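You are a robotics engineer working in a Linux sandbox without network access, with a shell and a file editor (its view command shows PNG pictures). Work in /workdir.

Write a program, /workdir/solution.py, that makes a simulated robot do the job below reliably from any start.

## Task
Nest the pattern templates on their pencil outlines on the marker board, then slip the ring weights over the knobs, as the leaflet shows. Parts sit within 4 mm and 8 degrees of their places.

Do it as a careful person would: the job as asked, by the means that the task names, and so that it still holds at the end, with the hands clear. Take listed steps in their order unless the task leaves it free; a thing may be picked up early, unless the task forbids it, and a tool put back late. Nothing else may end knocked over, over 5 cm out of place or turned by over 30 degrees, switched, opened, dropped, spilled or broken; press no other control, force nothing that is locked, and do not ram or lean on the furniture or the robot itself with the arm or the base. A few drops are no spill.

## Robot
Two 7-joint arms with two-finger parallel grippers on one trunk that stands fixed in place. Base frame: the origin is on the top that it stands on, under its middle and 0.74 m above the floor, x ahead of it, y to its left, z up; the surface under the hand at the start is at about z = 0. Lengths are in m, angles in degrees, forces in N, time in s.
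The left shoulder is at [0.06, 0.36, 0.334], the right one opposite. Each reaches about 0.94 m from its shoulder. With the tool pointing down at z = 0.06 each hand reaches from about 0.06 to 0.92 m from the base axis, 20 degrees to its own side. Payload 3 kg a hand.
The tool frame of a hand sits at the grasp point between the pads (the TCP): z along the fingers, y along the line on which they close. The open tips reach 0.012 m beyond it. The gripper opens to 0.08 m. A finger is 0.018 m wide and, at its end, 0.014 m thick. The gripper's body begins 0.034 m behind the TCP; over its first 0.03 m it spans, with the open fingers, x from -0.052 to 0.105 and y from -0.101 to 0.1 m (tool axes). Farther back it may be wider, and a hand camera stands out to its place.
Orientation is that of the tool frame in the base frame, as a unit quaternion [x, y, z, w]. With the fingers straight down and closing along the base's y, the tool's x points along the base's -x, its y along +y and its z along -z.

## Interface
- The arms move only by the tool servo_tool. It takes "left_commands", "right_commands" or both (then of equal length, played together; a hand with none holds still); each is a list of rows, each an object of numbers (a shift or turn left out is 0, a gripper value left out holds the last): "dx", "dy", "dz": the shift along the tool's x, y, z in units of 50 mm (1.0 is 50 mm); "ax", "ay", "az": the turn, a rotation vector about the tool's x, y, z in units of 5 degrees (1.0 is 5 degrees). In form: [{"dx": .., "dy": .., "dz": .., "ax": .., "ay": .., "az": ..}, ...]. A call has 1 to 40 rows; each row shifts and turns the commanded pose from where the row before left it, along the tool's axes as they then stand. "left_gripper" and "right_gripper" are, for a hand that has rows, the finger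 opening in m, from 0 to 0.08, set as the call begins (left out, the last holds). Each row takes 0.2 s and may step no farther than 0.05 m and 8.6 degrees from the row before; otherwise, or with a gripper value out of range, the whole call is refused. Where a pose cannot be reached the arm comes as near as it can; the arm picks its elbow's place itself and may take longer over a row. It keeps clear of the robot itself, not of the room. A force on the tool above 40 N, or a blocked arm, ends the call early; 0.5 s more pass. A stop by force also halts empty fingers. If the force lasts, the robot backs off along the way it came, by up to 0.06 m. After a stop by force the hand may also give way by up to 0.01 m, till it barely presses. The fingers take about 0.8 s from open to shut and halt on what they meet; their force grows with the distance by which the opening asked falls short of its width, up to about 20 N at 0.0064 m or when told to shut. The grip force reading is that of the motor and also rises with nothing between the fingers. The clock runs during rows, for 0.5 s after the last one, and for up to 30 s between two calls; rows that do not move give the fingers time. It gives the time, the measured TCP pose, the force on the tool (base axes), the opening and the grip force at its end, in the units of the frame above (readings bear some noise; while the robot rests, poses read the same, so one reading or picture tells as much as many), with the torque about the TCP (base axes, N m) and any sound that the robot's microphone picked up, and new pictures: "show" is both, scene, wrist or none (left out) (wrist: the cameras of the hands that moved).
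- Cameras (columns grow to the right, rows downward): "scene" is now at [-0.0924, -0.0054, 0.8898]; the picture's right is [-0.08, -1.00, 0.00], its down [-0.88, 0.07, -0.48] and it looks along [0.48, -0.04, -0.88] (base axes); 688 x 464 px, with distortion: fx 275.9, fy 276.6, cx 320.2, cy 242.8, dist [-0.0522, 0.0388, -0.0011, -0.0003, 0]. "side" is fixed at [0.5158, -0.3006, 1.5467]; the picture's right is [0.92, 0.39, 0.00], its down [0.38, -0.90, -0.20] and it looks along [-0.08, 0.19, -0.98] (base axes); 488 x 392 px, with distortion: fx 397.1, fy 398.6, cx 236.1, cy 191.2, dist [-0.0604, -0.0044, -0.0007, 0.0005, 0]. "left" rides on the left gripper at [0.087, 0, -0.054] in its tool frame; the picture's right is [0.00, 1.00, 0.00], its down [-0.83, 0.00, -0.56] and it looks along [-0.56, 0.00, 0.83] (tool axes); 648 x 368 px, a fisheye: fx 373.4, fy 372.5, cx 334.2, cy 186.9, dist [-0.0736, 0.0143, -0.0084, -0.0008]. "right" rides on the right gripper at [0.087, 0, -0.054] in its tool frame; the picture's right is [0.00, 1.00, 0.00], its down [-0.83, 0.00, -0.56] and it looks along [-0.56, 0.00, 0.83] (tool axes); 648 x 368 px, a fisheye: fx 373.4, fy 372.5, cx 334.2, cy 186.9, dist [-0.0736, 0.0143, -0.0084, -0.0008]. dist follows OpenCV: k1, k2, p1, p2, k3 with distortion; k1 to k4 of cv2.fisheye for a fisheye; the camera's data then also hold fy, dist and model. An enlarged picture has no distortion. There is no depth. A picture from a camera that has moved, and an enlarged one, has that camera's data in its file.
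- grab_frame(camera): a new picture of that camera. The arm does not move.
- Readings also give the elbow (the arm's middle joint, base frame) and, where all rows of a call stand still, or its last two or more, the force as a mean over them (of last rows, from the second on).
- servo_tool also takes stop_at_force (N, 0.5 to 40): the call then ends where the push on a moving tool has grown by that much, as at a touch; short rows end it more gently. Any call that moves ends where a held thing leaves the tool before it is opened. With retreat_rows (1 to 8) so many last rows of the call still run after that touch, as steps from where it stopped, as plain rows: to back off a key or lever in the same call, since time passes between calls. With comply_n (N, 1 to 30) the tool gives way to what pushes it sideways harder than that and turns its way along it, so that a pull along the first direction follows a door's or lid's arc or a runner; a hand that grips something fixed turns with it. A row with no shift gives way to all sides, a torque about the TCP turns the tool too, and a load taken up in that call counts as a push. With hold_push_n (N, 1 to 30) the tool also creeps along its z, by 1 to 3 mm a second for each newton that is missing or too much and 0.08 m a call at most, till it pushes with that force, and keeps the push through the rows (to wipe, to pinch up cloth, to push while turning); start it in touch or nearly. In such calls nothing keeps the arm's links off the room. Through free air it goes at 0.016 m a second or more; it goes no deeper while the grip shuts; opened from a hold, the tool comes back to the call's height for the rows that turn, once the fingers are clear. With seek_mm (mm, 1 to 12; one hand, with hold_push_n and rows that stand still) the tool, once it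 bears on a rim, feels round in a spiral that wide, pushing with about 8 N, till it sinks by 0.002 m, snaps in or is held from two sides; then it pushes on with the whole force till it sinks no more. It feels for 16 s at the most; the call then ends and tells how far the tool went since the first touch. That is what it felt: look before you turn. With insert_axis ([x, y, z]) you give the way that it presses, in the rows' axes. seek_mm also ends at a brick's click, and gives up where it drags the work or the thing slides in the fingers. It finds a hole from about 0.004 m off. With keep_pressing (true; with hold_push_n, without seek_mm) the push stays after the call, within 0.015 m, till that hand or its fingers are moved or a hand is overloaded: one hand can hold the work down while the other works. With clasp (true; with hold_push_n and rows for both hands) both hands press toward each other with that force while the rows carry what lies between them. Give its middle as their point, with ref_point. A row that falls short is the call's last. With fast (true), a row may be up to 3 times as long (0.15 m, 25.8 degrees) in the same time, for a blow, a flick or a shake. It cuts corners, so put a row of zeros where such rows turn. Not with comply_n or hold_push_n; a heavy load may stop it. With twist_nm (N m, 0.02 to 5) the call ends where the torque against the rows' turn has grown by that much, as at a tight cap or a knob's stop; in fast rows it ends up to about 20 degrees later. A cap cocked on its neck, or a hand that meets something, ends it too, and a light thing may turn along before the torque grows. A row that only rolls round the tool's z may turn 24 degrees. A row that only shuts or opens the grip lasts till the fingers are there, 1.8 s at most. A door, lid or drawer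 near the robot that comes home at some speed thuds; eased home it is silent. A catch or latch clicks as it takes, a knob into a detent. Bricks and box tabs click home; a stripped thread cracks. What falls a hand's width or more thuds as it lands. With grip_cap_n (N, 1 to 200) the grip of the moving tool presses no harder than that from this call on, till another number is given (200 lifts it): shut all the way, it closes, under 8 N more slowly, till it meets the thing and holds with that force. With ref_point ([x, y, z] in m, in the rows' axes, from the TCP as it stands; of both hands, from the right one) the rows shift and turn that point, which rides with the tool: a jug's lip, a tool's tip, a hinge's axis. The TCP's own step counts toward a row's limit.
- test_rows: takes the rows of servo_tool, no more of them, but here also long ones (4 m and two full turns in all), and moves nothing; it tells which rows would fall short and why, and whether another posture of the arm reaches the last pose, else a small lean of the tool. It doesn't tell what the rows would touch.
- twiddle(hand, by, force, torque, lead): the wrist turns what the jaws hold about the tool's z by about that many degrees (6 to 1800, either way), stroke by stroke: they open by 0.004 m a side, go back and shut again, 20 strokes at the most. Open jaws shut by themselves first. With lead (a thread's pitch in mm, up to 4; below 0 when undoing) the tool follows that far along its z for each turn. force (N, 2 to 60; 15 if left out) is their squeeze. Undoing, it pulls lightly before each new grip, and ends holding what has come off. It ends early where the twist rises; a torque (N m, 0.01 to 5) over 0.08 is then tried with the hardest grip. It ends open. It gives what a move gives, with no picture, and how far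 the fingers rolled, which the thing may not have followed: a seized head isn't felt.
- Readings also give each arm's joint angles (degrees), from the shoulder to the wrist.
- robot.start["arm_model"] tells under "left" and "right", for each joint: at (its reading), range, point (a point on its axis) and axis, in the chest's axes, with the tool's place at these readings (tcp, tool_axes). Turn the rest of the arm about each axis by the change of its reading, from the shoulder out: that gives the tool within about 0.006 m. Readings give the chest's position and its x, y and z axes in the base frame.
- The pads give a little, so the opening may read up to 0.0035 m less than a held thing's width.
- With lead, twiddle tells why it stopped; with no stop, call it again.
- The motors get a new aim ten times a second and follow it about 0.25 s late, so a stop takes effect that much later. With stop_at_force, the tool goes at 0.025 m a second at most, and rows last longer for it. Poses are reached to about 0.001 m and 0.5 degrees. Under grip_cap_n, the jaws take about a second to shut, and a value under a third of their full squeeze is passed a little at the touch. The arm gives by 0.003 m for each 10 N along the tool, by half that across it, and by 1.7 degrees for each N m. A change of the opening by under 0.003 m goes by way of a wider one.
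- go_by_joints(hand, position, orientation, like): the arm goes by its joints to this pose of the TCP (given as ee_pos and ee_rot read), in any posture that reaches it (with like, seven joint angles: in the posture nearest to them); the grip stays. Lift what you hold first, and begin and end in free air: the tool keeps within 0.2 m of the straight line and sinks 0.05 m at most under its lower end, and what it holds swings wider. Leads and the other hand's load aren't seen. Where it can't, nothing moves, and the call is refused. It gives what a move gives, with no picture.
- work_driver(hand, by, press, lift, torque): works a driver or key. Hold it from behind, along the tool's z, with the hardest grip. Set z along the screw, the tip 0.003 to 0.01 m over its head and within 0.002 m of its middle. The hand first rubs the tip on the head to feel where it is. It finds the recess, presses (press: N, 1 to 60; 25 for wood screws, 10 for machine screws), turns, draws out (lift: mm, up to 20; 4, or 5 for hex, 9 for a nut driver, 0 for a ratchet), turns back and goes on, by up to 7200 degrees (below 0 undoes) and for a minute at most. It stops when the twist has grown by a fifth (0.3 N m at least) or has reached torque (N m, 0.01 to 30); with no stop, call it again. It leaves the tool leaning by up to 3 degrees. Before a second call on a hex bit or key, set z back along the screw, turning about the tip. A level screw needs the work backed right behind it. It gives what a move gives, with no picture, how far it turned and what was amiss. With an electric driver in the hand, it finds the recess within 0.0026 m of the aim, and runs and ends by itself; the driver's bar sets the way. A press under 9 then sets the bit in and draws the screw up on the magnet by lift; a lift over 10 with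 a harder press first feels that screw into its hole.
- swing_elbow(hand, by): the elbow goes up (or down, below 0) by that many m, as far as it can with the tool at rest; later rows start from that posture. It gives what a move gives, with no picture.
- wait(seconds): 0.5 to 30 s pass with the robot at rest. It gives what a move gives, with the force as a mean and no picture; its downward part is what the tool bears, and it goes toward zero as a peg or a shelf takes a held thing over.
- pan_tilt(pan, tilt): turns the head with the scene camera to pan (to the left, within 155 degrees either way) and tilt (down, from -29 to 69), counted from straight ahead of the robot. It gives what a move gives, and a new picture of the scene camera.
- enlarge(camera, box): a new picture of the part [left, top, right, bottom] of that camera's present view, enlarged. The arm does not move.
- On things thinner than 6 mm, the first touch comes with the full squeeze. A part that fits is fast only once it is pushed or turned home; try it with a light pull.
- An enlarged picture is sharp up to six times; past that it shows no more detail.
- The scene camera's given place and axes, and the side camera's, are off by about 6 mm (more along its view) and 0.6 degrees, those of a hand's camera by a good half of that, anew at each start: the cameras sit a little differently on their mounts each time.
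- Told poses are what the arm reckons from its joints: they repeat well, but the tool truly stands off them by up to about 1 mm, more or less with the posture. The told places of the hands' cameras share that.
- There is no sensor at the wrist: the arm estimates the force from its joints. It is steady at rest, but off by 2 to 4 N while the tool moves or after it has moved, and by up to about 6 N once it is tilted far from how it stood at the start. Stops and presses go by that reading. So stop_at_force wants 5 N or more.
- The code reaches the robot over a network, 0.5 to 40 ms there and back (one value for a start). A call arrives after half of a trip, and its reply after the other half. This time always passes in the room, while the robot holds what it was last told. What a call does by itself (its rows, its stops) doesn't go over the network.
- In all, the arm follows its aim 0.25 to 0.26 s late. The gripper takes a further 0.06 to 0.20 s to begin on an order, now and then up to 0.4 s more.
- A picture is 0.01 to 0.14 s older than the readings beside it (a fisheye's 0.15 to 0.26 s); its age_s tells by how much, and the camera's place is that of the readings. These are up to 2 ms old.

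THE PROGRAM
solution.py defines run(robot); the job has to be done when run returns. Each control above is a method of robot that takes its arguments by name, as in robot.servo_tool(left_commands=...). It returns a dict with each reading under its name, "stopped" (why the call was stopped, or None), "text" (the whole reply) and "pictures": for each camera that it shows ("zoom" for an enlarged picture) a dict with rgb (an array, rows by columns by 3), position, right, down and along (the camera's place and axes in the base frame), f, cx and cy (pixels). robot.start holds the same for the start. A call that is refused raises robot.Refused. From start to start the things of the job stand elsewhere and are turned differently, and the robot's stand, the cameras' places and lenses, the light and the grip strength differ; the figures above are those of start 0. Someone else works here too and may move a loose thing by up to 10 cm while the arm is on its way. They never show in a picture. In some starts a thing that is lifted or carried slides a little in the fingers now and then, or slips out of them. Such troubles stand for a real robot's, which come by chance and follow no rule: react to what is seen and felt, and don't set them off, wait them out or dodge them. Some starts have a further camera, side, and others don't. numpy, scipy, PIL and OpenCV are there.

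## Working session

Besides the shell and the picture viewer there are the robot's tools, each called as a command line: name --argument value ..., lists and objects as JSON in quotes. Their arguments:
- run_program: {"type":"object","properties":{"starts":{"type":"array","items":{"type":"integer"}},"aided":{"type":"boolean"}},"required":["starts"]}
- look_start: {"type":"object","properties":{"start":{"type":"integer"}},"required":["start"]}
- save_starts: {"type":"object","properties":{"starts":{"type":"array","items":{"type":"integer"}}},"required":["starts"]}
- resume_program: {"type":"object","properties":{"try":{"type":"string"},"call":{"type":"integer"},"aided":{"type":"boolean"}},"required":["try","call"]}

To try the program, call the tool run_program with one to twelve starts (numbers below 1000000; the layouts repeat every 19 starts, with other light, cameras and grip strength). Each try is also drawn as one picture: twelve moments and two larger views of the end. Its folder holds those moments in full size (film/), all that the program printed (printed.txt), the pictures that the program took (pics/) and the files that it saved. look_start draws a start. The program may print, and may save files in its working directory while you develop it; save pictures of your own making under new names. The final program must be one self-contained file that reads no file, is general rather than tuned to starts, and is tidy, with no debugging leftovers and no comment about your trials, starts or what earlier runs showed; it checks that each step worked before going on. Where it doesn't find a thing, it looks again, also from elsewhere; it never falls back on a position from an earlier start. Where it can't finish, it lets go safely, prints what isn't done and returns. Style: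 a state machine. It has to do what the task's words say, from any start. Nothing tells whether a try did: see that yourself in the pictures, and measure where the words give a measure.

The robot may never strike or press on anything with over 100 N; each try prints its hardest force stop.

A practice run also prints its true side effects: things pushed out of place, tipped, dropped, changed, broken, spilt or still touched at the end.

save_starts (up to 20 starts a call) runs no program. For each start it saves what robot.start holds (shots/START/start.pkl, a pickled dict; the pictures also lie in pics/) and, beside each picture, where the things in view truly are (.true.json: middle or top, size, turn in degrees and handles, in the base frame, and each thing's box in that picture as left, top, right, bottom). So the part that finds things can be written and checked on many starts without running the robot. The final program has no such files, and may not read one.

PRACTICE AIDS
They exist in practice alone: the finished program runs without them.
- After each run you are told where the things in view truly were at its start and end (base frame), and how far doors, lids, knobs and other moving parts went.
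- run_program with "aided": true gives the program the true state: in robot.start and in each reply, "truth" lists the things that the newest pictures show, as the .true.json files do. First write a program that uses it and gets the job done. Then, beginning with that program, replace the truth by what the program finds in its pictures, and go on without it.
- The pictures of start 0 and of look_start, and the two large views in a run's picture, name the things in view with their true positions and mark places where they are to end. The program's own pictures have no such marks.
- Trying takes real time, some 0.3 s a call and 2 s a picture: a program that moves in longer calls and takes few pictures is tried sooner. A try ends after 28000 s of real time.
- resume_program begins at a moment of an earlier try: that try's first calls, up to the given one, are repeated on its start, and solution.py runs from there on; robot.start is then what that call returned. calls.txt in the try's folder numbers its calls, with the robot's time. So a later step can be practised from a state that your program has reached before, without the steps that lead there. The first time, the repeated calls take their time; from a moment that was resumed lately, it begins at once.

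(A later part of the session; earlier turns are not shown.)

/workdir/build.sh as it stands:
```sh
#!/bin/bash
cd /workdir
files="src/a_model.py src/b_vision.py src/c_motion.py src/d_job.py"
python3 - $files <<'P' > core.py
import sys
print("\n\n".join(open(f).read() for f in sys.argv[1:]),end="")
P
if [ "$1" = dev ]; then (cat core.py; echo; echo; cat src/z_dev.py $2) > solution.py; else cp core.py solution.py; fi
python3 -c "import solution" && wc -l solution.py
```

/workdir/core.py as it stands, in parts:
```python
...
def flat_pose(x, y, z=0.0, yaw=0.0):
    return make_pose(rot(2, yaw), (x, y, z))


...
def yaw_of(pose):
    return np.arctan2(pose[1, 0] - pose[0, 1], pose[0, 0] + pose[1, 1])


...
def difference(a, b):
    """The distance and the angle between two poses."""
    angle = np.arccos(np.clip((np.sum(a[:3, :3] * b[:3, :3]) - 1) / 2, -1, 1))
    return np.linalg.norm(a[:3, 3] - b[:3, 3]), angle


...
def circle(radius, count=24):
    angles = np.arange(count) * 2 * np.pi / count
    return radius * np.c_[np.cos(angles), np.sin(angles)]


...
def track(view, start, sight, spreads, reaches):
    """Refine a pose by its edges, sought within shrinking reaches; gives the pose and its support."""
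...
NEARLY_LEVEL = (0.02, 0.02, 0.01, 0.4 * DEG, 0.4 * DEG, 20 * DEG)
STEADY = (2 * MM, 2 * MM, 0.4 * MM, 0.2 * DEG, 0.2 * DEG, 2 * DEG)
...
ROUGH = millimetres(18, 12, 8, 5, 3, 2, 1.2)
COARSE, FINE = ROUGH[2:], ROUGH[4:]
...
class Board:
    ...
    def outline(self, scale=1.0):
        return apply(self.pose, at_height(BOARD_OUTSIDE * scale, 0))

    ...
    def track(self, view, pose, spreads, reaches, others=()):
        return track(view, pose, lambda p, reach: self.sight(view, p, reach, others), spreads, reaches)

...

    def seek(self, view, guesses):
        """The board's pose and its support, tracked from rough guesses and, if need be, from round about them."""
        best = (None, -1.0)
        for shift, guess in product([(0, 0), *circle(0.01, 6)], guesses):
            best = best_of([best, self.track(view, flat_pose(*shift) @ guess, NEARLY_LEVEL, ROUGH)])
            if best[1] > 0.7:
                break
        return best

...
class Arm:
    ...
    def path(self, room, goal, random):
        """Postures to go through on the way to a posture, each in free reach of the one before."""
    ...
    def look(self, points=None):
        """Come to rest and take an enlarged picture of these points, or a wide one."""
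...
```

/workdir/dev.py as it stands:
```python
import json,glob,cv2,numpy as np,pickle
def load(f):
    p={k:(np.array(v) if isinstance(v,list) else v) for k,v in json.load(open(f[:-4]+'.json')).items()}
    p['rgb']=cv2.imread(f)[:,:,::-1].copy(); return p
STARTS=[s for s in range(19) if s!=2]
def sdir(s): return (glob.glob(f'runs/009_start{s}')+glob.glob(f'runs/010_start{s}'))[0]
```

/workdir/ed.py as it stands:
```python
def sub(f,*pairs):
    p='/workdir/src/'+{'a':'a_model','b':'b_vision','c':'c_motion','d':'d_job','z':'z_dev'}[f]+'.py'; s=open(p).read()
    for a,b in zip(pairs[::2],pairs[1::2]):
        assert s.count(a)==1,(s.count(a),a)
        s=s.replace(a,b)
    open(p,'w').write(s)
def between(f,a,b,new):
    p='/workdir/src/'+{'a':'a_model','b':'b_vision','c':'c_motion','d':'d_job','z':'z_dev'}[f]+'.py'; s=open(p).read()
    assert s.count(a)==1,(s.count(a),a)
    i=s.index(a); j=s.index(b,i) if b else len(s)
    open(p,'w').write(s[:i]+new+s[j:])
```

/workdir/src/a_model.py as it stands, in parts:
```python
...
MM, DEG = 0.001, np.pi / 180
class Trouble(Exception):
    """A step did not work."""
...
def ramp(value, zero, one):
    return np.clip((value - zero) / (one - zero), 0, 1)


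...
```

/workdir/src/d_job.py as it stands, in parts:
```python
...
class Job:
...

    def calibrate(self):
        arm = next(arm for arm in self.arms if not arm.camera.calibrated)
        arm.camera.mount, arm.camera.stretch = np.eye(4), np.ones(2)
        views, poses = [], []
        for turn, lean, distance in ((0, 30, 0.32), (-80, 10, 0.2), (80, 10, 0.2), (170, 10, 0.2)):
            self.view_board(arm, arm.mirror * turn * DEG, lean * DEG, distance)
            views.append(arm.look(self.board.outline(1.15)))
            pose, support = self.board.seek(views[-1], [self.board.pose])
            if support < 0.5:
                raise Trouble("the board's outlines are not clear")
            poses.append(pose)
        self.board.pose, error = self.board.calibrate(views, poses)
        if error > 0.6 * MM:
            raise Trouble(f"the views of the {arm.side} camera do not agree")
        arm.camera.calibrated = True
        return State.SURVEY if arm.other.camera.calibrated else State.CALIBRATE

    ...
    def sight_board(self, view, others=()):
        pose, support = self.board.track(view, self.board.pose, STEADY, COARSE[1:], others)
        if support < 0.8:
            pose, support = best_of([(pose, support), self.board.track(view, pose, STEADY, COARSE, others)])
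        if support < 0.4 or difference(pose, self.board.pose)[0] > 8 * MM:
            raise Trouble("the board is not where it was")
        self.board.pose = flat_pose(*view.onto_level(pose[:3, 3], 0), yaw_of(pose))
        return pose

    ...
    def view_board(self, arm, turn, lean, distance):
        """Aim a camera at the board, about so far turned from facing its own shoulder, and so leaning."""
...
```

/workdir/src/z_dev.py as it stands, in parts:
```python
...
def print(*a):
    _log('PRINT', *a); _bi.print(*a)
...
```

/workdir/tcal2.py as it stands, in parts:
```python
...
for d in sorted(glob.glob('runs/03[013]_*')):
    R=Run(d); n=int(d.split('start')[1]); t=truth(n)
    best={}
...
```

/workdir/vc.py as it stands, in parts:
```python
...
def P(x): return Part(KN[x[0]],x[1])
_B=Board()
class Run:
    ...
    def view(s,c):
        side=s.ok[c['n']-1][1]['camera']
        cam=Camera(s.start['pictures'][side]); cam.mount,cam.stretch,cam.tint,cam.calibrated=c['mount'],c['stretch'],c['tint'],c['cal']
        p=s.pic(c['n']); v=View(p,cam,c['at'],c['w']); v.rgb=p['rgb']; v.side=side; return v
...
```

```bash
cd /workdir && sed -i "s/t=truth(n)$/t=truth(n) or dict(yaw=-90.)/" tcal2.py && time python3 tcal2.py | cut -c1-230
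```

```text
20017 right 408 378 yaw [-0.24  0.03  0.02] per [0.05 0.03 0.05 0.06 1.13] [0.09 0.05 0.08 0.08 0.06] dT [-0.43 -0.04  0.57  0.05  0.01 -0.27] [-0.33  0.03  0.42  0.08  0.01 -0.24]
30001 left 408 361 yaw [0.26 0.18 0.17] per [0.06 0.08 0.07 0.05 0.66] [0.07 0.07 0.09 0.06 0.06] dT [-0.26  0.08  0.12  0.02  0.07  0.07] [-0.24  0.05  0.22 -0.    0.04  0.09]
30002 right 408 381 yaw [-0.2   0.    0.01] per [0.05 0.04 0.07 0.06 0.76] [0.06 0.06 0.08 0.06 0.05] dT [ 0.15  0.22 -0.27  0.14  0.01 -0.16] [ 0.1   0.17 -0.19  0.13  0.01 -0.17]
30003 left 408 356 yaw [-0.43 -0.03 -0.04] per [0.06 0.08 0.07 0.07 1.84] [0.1  0.08 0.09 0.09 0.05] dT [ 0.32  0.1  -0.39  0.15 -0.02 -0.37] [ 0.28  0.13 -0.34  0.16 -0.02 -0.35]
30003 right 390 356 yaw [-0.08  0.06  0.06] per [0.03 0.06 0.06 0.05 0.91] [0.04 0.06 0.06 0.05 0.04] dT [-0.1   0.03  0.07  0.05  0.01 -0.13] [-0.1   0.04  0.12  0.06  0.   -0.12]
30004 right 408 373 yaw [0.31 0.2  0.21] per [0.04 0.07 0.07 0.07 0.41] [0.05 0.07 0.08 0.09 0.06] dT [ 0.11  0.01 -0.14 -0.03  0.    0.12] [ 0.1  -0.01 -0.12 -0.03 -0.    0.09]
30005 left 408 350 yaw [-0.32 -0.22 -0.22] per [0.04 0.05 0.04 0.05 0.17] [0.05 0.05 0.04 0.05 0.04] dT [ 0.14 -0.   -0.12  0.02 -0.02 -0.09] [ 0.11  0.01 -0.12  0.03 -0.01 -0.09]
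30005 right 407 331 yaw [-0.37 -0.24 -0.25] per [0.05 0.09 0.07 0.1  0.93] [0.08 0.13 0.05 0.09 0.1 ] dT [ 0.35  0.23 -0.22  0.14 -0.09 -0.09] [ 0.34  0.18 -0.3   0.11 -0.06 -0.09]
30006 left 408 343 yaw [-0.97 -0.48 -0.54] per [0.08 0.07 0.07 0.08 1.29] [0.1  0.06 0.1  0.1  0.08] dT [ 0.23  0.11 -0.13  0.18 -0.03 -0.44] [ 0.24  0.15 -0.19  0.18 -0.02 -0.38]
30007 left 408 295 yaw [0.39 0.24 0.22] per [0.06 0.06 0.05 0.06 0.62] [0.06 0.09 0.04 0.05 0.06] dT [ 0.08 -0.17 -0.18 -0.11  0.01  0.12] [ 0.08 -0.13 -0.18 -0.1   0.01  0.14]
30007 right 398 348 yaw [0.6  0.51 0.52] per [0.03 0.04 0.06 0.04 0.59] [0.05 0.05 0.05 0.04 0.04] dT [ 0.17  0.04 -0.28 -0.01  0.01  0.09] [ 0.16  0.02 -0.24 -0.02 -0.    0.08]
30008 left 408 343 yaw [-0.14  0.26  0.21] per [0.06 0.06 0.05 0.05 1.17] [0.13 0.07 0.09 0.06 0.08] dT [ 0.37 -0.01 -0.29  0.12 -0.04 -0.38] [ 0.32  0.08 -0.29  0.14 -0.03 -0.32]
30009 left 395 345 yaw [0.97 0.59 0.61] per [0.05 0.04 0.05 0.07 2.36] [0.05 0.05 0.05 0.07 0.03] dT [-0.19 -0.08  0.29 -0.14 -0.    0.34] [-0.18 -0.09  0.23 -0.14  0.01  0.33]
30009 right 408 377 yaw [0.59 0.51 0.54] per [0.05 0.05 0.06 0.07 0.27] [0.06 0.05 0.08 0.07 0.06] dT [ 0.16  0.1  -0.26  0.02  0.01  0.09] [ 0.15  0.05 -0.22  0.    0.    0.06]
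30010 left 408 350 yaw [0.3  0.37 0.4 ] per [0.06 0.06 0.06 0.06 0.62] [0.1  0.07 0.09 0.04 0.07] dT [ 0.44 -0.07 -0.43 -0.   -0.05 -0.07] [ 0.32 -0.01 -0.34  0.03 -0.03 -0.09]
30010 right 386 341 yaw [-0.22  0.38  0.38] per [0.06 0.04 0.05 0.08 3.99] [0.09 0.06 0.07 0.08 0.04] dT [-0.44  0.18  0.55  0.23  0.02 -0.54] [-0.34  0.21  0.44  0.25  0.01 -0.54]
30011 right 408 333 yaw [-0.03 -0.17 -0.15] per [0.05 0.04 0.06 0.06 0.45] [0.05 0.05 0.06 0.08 0.05] dT [-0.12 -0.16  0.17 -0.1   0.    0.1 ] [-0.08 -0.12  0.13 -0.08 -0.    0.1 ]
30012 left 408 335 yaw [0.56 0.21 0.23] per [0.05 0.05 0.06 0.05 1.32] [0.05 0.06 0.05 0.08 0.07] dT [ 0.25 -0.31 -0.2  -0.22 -0.04  0.29] [ 0.26 -0.28 -0.26 -0.2  -0.03  0.27]
30012 right 408 374 yaw [0.58 0.33 0.34] per [0.04 0.06 0.07 0.05 0.6 ] [0.05 0.05 0.06 0.09 0.03] dT [ 0.15 -0.1  -0.13 -0.11 -0.03  0.22] [ 0.14 -0.1  -0.09 -0.11 -0.03  0.21]
30013 right 408 368 yaw [0.13 0.36 0.36] per [0.04 0.06 0.07 0.04 0.84] [0.05 0.07 0.07 0.06 0.06] dT [ 0.17  0.22 -0.3   0.16  0.02 -0.17] [ 0.12  0.18 -0.2   0.14  0.01 -0.18]
30014 right 408 368 yaw [-0.32 -0.33 -0.32] per [0.04 0.06 0.05 0.05 0.06] [0.04 0.07 0.05 0.05 0.05] dT [ 0.03  0.02 -0.05  0.    0.    0.02] [ 0.03  0.01 -0.04  0.   -0.    0.01]
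30015 right 407 295 yaw [-0.04  0.03  0.02] per [0.05 0.05 0.05 0.05 0.21] [0.05 0.06 0.06 0.06 0.07] dT [-0.13 -0.02  0.16  0.01  0.01 -0.05] [-0.06  0.    0.08  0.02  0.   -0.06]
30016 left 399 358 yaw [-0.  -0.2 -0.2] per [0.04 0.04 0.04 0.05 1.23] [0.04 0.05 0.05 0.06 0.04] dT [ 0.06 -0.13 -0.09 -0.11 -0.    0.17] [ 0.06 -0.12 -0.1  -0.1   0.    0.17]
30016 right 213 369 yaw [ 0.07 -0.19 -0.18] per [0.04 0.04 0.05 0.04 0.98] [0.04 0.03 0.07 0.04 0.04] dT [ 0.07 -0.12 -0.03 -0.12 -0.01  0.23] [ 0.05 -0.12  0.01 -0.12 -0.    0.22]
30017 right 408 360 yaw [-0.23 -0.11 -0.11] per [0.05 0.06 0.04 0.05 0.97] [0.07 0.04 0.07 0.06 0.05] dT [ 0.22  0.18 -0.23  0.12 -0.03 -0.08] [ 0.2   0.16 -0.24  0.1  -0.02 -0.09]
30018 right 408 371 yaw [0.59 0.43 0.47] per [0.05 0.11 0.07 0.06 0.23] [0.08 0.1  0.07 0.09 0.07] dT [-0.62 -0.31  0.72 -0.16  0.04  0.09] [-0.41 -0.22  0.5  -0.12  0.02  0.08]
30019 left 408 368 yaw [-1.86 -0.59 -0.65] per [0.08 0.09 0.06 0.24 3.22] [0.09 0.12 0.13 0.26 0.09] dT [-0.18  0.96  0.33  0.71  0.03 -1.04] [-0.18  0.92  0.31  0.69  0.02 -1.03]
30019 right 408 371 yaw [-0.55 -0.34 -0.35] per [0.05 0.07 0.08 0.08 0.41] [0.04 0.06 0.1  0.09 0.03] dT [-0.06  0.07  0.02  0.08  0.02 -0.19] [-0.05  0.07  0.02  0.08  0.01 -0.18]
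30020 left 408 374 yaw [0.19 0.29 0.28] per [0.04 0.06 0.05 0.05 0.69] [0.06 0.06 0.07 0.05 0.05] dT [ 0.28 -0.05 -0.31  0.   -0.04 -0.1 ] [ 0.27 -0.04 -0.28  0.   -0.04 -0.09]
30021 left 403 365 yaw [0.41 0.1  0.12] per [0.06 0.05 0.04 0.04 1.75] [0.06 0.06 0.05 0.06 0.07] dT [ 0.12 -0.17 -0.2  -0.15 -0.    0.25] [ 0.08 -0.17 -0.14 -0.15 -0.    0.25]
30021 right 408 374 yaw [-0.01  0.04  0.06] per [0.04 0.06 0.07 0.07 0.26] [0.04 0.08 0.07 0.08 0.05] dT [ 0.15  0.13 -0.24  0.07  0.01 -0.03] [ 0.11  0.1  -0.18  0.06  0.   -0.05]
30022 left 408 355 yaw [-0.33  0.14  0.13] per [0.07 0.07 0.05 0.06 2.4 ] [0.17 0.09 0.11 0.06 0.09] dT [ 0.75 -0.01 -0.9   0.12 -0.05 -0.44] [ 0.64  0.06 -0.79  0.15 -0.03 -0.43]
30023 right 408 362 yaw [0.51 0.57 0.58] per [0.05 0.08 0.06 0.06 0.28] [0.05 0.08 0.05 0.07 0.05] dT [-0.12 -0.    0.13  0.01  0.01 -0.06] [-0.08  0.01  0.1   0.02  0.   -0.07]
30030 right 408 341 yaw [-1.81 -0.57 -0.61] per [0.08 0.06 0.1  0.16 4.45] [0.09 0.11 0.16 0.18 0.11] dT [-0.41  0.56  0.41  0.57  0.06 -1.03] [-0.27  0.62  0.3   0.58  0.03 -1.04]
[0.6  0.33 0.34 0.28 0.23 0.32 0.19 0.03 0.33 0.23 0.22 0.27 0.19 0.02 0.33]
real	0m11.085s
user	0m10.912s
sys	0m0.196s
```

```bash
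cd /workdir && cat > tsb.py <<'E'
from vc import *
from vc import _B
import time
rng=np.random.default_rng(1)
res=[]
for d in sorted(glob.glob('runs/03[013]_*'))[int(sys.argv[1])::2]:
    R=Run(d); best={}
    for c in R.cases:
        if c['what']=='board' and c['state'] in('SET_DOWN','RELEASE','INSPECT'):
            if c['n'] not in best or c['args'][-1]>best[c['n']]['args'][-1]: best[c['n']]=c
    cs=[c for c in best.values() if c['args'][-1]>0.6 and not('033' in d and c['args'][-1]<0.8)]
    cs=[c for c in cs if c['args'][-1]<0.8 or rng.random()<0.3]
    for c in cs:
        v=R.view(c); a=c['args']
        for sl,x in zip(_B.slots,a[4]): sl.seat=x
        others=[P(x) for x in a[3]]; true=a[-2]
        for r in (0,rng.uniform(.003,.016)):
            ang=yaw_of(true)+rng.integers(4)*np.pi/2+rng.normal()*.15
            g=flat_pose(r*np.cos(ang),r*np.sin(ang))@a[0]
            t=time.time()
            first=_B.track(v,g,STEADY,COARSE[1:],others); tr=[first]
            if first[1]<0.9:
                tr+=[_B.track(v,flat_pose(*s)@first[0],STEADY,COARSE,others) for s in [(0,0),*circle(.01,6)]]
            res.append((d,c['n'],c['state'],r,[(s,difference(p,true)[0],difference(p,g)[0]) for p,s in tr],time.time()-t))
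pickle.dump(res,open(f'/tmp/tsb{sys.argv[1]}.pkl','wb'))
E
(python3 tsb.py 0 & python3 tsb.py 1; wait); cat > /tmp/tsb2.py <<'E'
import pickle,numpy as np
res=pickle.load(open('/tmp/tsb0.pkl','rb'))+pickle.load(open('/tmp/tsb1.pkl','rb'))
print(len(res),max(r[-1] for r in res))
def old(tr):
    b=tr[0]
    if b[0]<.8: b=max(tr[:2])
    return None if b[0]<.4 or b[2]>.008 else b
def new(go,stop,near,far):
    def f(tr):
        b=tr[0]
        if b[0]<go:
            for x in tr[1:]:
                b=max(b,x)
                if x[0]>stop: break
        return None if b[0]<(near if b[2]<.006 else far) else b
    return f
for name,f in [('old',old)]+[(a,new(*a)) for a in((.8,.7,.5,.7),(.8,.8,.5,.7),(.85,.85,.5,.7),(.9,.9,.5,.7),(.9,.9,.55,.55))]:
    for zero in(True,False):
        o=[f(r[4]) for r in res if (r[3]==0)==zero]
        print(name,zero,len(o),'rejected',sum(x is None for x in o),'wrong',[(round(x[0],2),round(x[1]*1000,1)) for x in o if x and x[1]>.002][:20])
E
python3 /tmp/tsb2.py | sed 's/np.float64//g'
```

```text
740 4.762152910232544
old True 370 rejected 0 wrong []
old False 370 rejected 144 wrong [((0.64), (11.0)), ((0.53), (12.3)), ((0.45), (14.7)), ((0.55), (12.2)), ((0.44), (12.8)), ((0.44), (11.8)), ((0.41), (8.7)), ((0.49), (12.4)), ((0.45), (13.9)), ((0.47), (15.9)), ((0.41), (13.0)), ((0.66), (2.5)), ((0.51), (11.9)), ((0.56), (14.1)), ((0.43), (13.6)), ((0.97), (6.8)), ((0.85), (5.2)), ((0.4), (11.7)), ((0.55), (13.5)), ((0.43), (12.2))]
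(0.8, 0.7, 0.5, 0.7) True 370 rejected 0 wrong []
(0.8, 0.7, 0.5, 0.7) False 370 rejected 6 wrong [((0.71), (20.0)), ((0.81), (8.9)), ((0.7), (8.6)), ((0.97), (6.8)), ((0.85), (5.2)), ((0.75), (11.7)), ((0.72), (16.5)), ((0.87), (13.0)), ((0.76), (2.2)), ((0.72), (14.7)), ((0.7), (4.1)), ((0.72), (10.9)), ((0.77), (8.4)), ((0.8), (2.7)), ((0.73), (18.1))]
(0.8, 0.8, 0.5, 0.7) True 370 rejected 0 wrong []
(0.8, 0.8, 0.5, 0.7) False 370 rejected 6 wrong [((0.81), (8.9)), ((0.97), (6.8)), ((0.85), (5.2)), ((0.87), (13.0)), ((0.76), (2.2)), ((0.8), (2.7)), ((0.76), (24.5))]
(0.85, 0.85, 0.5, 0.7) True 370 rejected 0 wrong []
(0.85, 0.85, 0.5, 0.7) False 370 rejected 6 wrong [((0.97), (6.8)), ((0.85), (5.2)), ((0.87), (13.0)), ((0.76), (2.2)), ((0.76), (24.5))]
(0.9, 0.9, 0.5, 0.7) True 370 rejected 0 wrong []
(0.9, 0.9, 0.5, 0.7) False 370 rejected 6 wrong [((0.97), (6.8)), ((0.88), (5.1)), ((0.76), (2.2)), ((0.76), (24.5))]
(0.9, 0.9, 0.55, 0.55) True 370 rejected 0 wrong []
(0.9, 0.9, 0.55, 0.55) False 370 rejected 2 wrong [((0.97), (6.8)), ((0.88), (5.1)), ((0.76), (2.2)), ((0.76), (24.5))]
```

```bash
cd /workdir && grep -n "def ramp" -A3 src/a_model.py && cat > /tmp/e.py <<'E'
import sys; sys.path.insert(0,'/workdir')
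from ed import *
sub('b','''    def seek(self, view, guesses):''','''    def seek(self, view, guesses, spreads=NEARLY_LEVEL, reaches=ROUGH, others=()):''',
'''flat_pose(*shift) @ guess, NEARLY_LEVEL, ROUGH)])
            if best[1] > 0.7:''','''flat_pose(*shift) @ guess, spreads, reaches, others)])
            if best[1] > 0.8:''')
between('d','    def calibrate(self):','        self.board.pose, error =','''    def calibrate(self):
        """Learn how a camera sits on its hand from views of the board: one from the lookout, four from close by."""
        arm = next(arm for arm in self.arms if not arm.camera.calibrated)
        arm.camera.mount, arm.camera.stretch = np.eye(4), np.ones(2)
        views, poses = [], []
        for turn, lean, distance in ((0, 0, None), (0, 30, 0.32), (-80, 10, 0.2), (80, 10, 0.2), (170, 10, 0.2)):
            if distance:
                self.view_board(arm, arm.mirror * turn * DEG, lean * DEG, distance)
            view = arm.look(self.board.outline(1.15))
            pose, support = self.board.seek(view, [self.board.pose])
            if support > 0.6:
                views.append(view)
                poses.append(pose)
        if len(views) < 4:
            raise Trouble("the board's outlines are not clear")
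''')
sub('d','''self.board.track(view, pose, STEADY, COARSE, others)])
        if support < 0.4 or difference(pose, self.board.pose)[0] > 8 * MM:''','''self.board.seek(view, [pose], STEADY, COARSE, others)])
        if support < 0.45 + 0.3 * ramp(difference(pose, self.board.pose)[0], 2 * MM, 8 * MM):''')
E
python3 /tmp/e.py && ./build.sh dev && python3 tidy.py; sed -n 222,302p src/d_job.py
```

```text
90:def ramp(value, zero, one):
91-    return np.clip((value - zero) / (one - zero), 0, 1)
92-
93-
2145 solution.py
['slack: float = 20 * MM  # How much lower it may hang once it slides or tips in the fingers.', "# The leaflet's steps: kind, x and y of the knob in mm and turn in degrees, the board's ruler at -y.", '# How far a pose may be from its guess, along and about its x, y and z; and the reaches to seek its edges in.', 'BY_TIPS = np.arange(len(LEANS)) > 8  # The last grips are by the very tips, for parts by a rim or a column.', 'SMALL_PART = 0.03  # The fingers hide too much of a part under this radius to measure it afresh.', 'SURE = 0.85  # With less of its edges seen, a long part may be measured end for end or shifted along itself.', '# ---- states: getting to know the table', '# ---- states: moving one part', '# ---- states: setbacks and the end', '# ---- looking', '# ---- planning and moving']
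                self.weed_out()
                if any(part.kind is kind for part in self.loose):
                    return State.EXAMINE
        self.setbacks += MOST_SETBACKS_IN_A_ROW // 3
        raise Trouble(f"no {kind.name} is to be seen")

    # ---- states: moving one part

    def choose(self):
        """Plan the next move: straight into a slot, by way of a spare place, or to clear a part out of the way."""
        slots, on_board = self.open_slots(), [part for part in self.loose if part.overlaps(self.board.outline(0.95))]
        toppled = [part for part in self.loose if part.toppled]
        if not self.inspected and not (slots and on_board + toppled):
            return State.INSPECT
        if not slots:
            return State.WITHDRAW
        slot = slots[0]
        goal = self.board.pose @ slot.pose
        strays = toppled or [part for part in self.loose if any(map(part.lies_on, self.loose))] or on_board
        parts = [part for part in strays or self.loose if part.kind is slot.kind and self.inspected and not toppled]
        if not parts and not strays:
            return State.SEARCH
        plans = self.plans(parts, [goal], slot)
        if not plans or cheapest(plans).cost > 4.5:
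            for detour in filter(None, map(self.plan_aside, parts)):
                plans += [replace(detour, cost=detour.cost + onward.cost + 1)
                          for onward in self.plans([Part(slot.kind, detour.goal)], [goal], slot)]
        ends = np.array([goal] + [part.pose for part in parts + strays])[:, :2, 3]
        gaps = {part: distance_outside(part.plate()[:, :2], ends).min() for part in self.loose}
        clearings = (self.plan_aside(part, ends) for part in sorted(gaps, key=gaps.get)
                     if gaps[part] < HAND_ROOM and part not in parts + strays)
        self.plan = cheapest(plans) or next(filter(None, chain(map(self.plan_aside, strays), clearings)), None)
        if self.plan is None or self.moves_aside > MOST_MOVES_ASIDE_IN_A_ROW:
            raise Trouble(f"no grip for the {slot.kind.name} is clear")
        return State.APPROACH

    def approach(self):
        arm, part = self.plan.arm, self.plan.part
        self.furnish()
        arm.set_fingers(part.kind.grip_width + FINGER_ROOM)
        self.travel(arm, self.plan.posture)
        expected = replace(part)
        if not self.look_again(arm, part):
            raise Trouble(f"the {part.kind.name} is not where it was")
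        distance, angle = difference(expected.pose, part.pose)
        self.furnish(without=part)
        clear = np.isfinite(self.grip_costs(arm, part.kind, part.pose, self.plan.grip)[0])
        if distance > (6 * MM if clear else 1.5 * MM) or angle > 7 * DEG or part.kind is not expected.kind:
            self.replans += 1
            if self.replans % 4 == 0:
                raise Trouble(f"the views of the {part.kind.name} do not agree")
            return State.CHOOSE
        self.replans = 0
        self.moves_aside += self.plan.slot is None
        return State.DRAG if self.plan.by_bore else State.GRASP

    def drag(self):
        arm, part = self.plan.arm, self.plan.part
        start, end, lift = part.pose @ self.plan.grip, self.plan.goal @ self.plan.grip, lift_from(part.pose)
        arm.ease((raised(start, lift - 0.01), 0.01), (raised(start, 0.008), 0.005), (start, 0.002))
        arm.servo((raised(end, arm.commanded[2, 3] - end[2, 3]), 0.003), stop_at_force=1.5 * TOUCH_FORCE)
        place = (part.pose + arm.tool - start)[:2, 3]
        part.pose = flat_pose(*place, self.room.floor(self.board.pose, place))
        arm.servo((raised(arm.tool, lift), 0.008))
        return State.CHOOSE

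    def grasp(self):
        arm, part = self.plan.arm, self.plan.part
        aim, lift = part.pose @ self.plan.grip, lift_from(part.pose)
        off_knob = flat_pose(*0.05 * part.uphill()) if part.toppled else flat_pose(0, 0, 0.03)
        arm.ease((part.pose @ off_knob @ self.plan.grip, 0.01), (aim, 0.005))
        if difference(arm.tool, aim)[0] > 3 * MM:
            self.loose.remove(part)
            raise Trouble(f"the fingers do not get round the {part.kind.name}")
        arm.set_fingers(0)
        held = np.linalg.solve(arm.tool, part.pose)
        held[1, 3] = 0
        self.hold(held)
        self.gripped_width = arm.width
        self.check_grip()
        clear = arm.way_out(self.room, lift)
```

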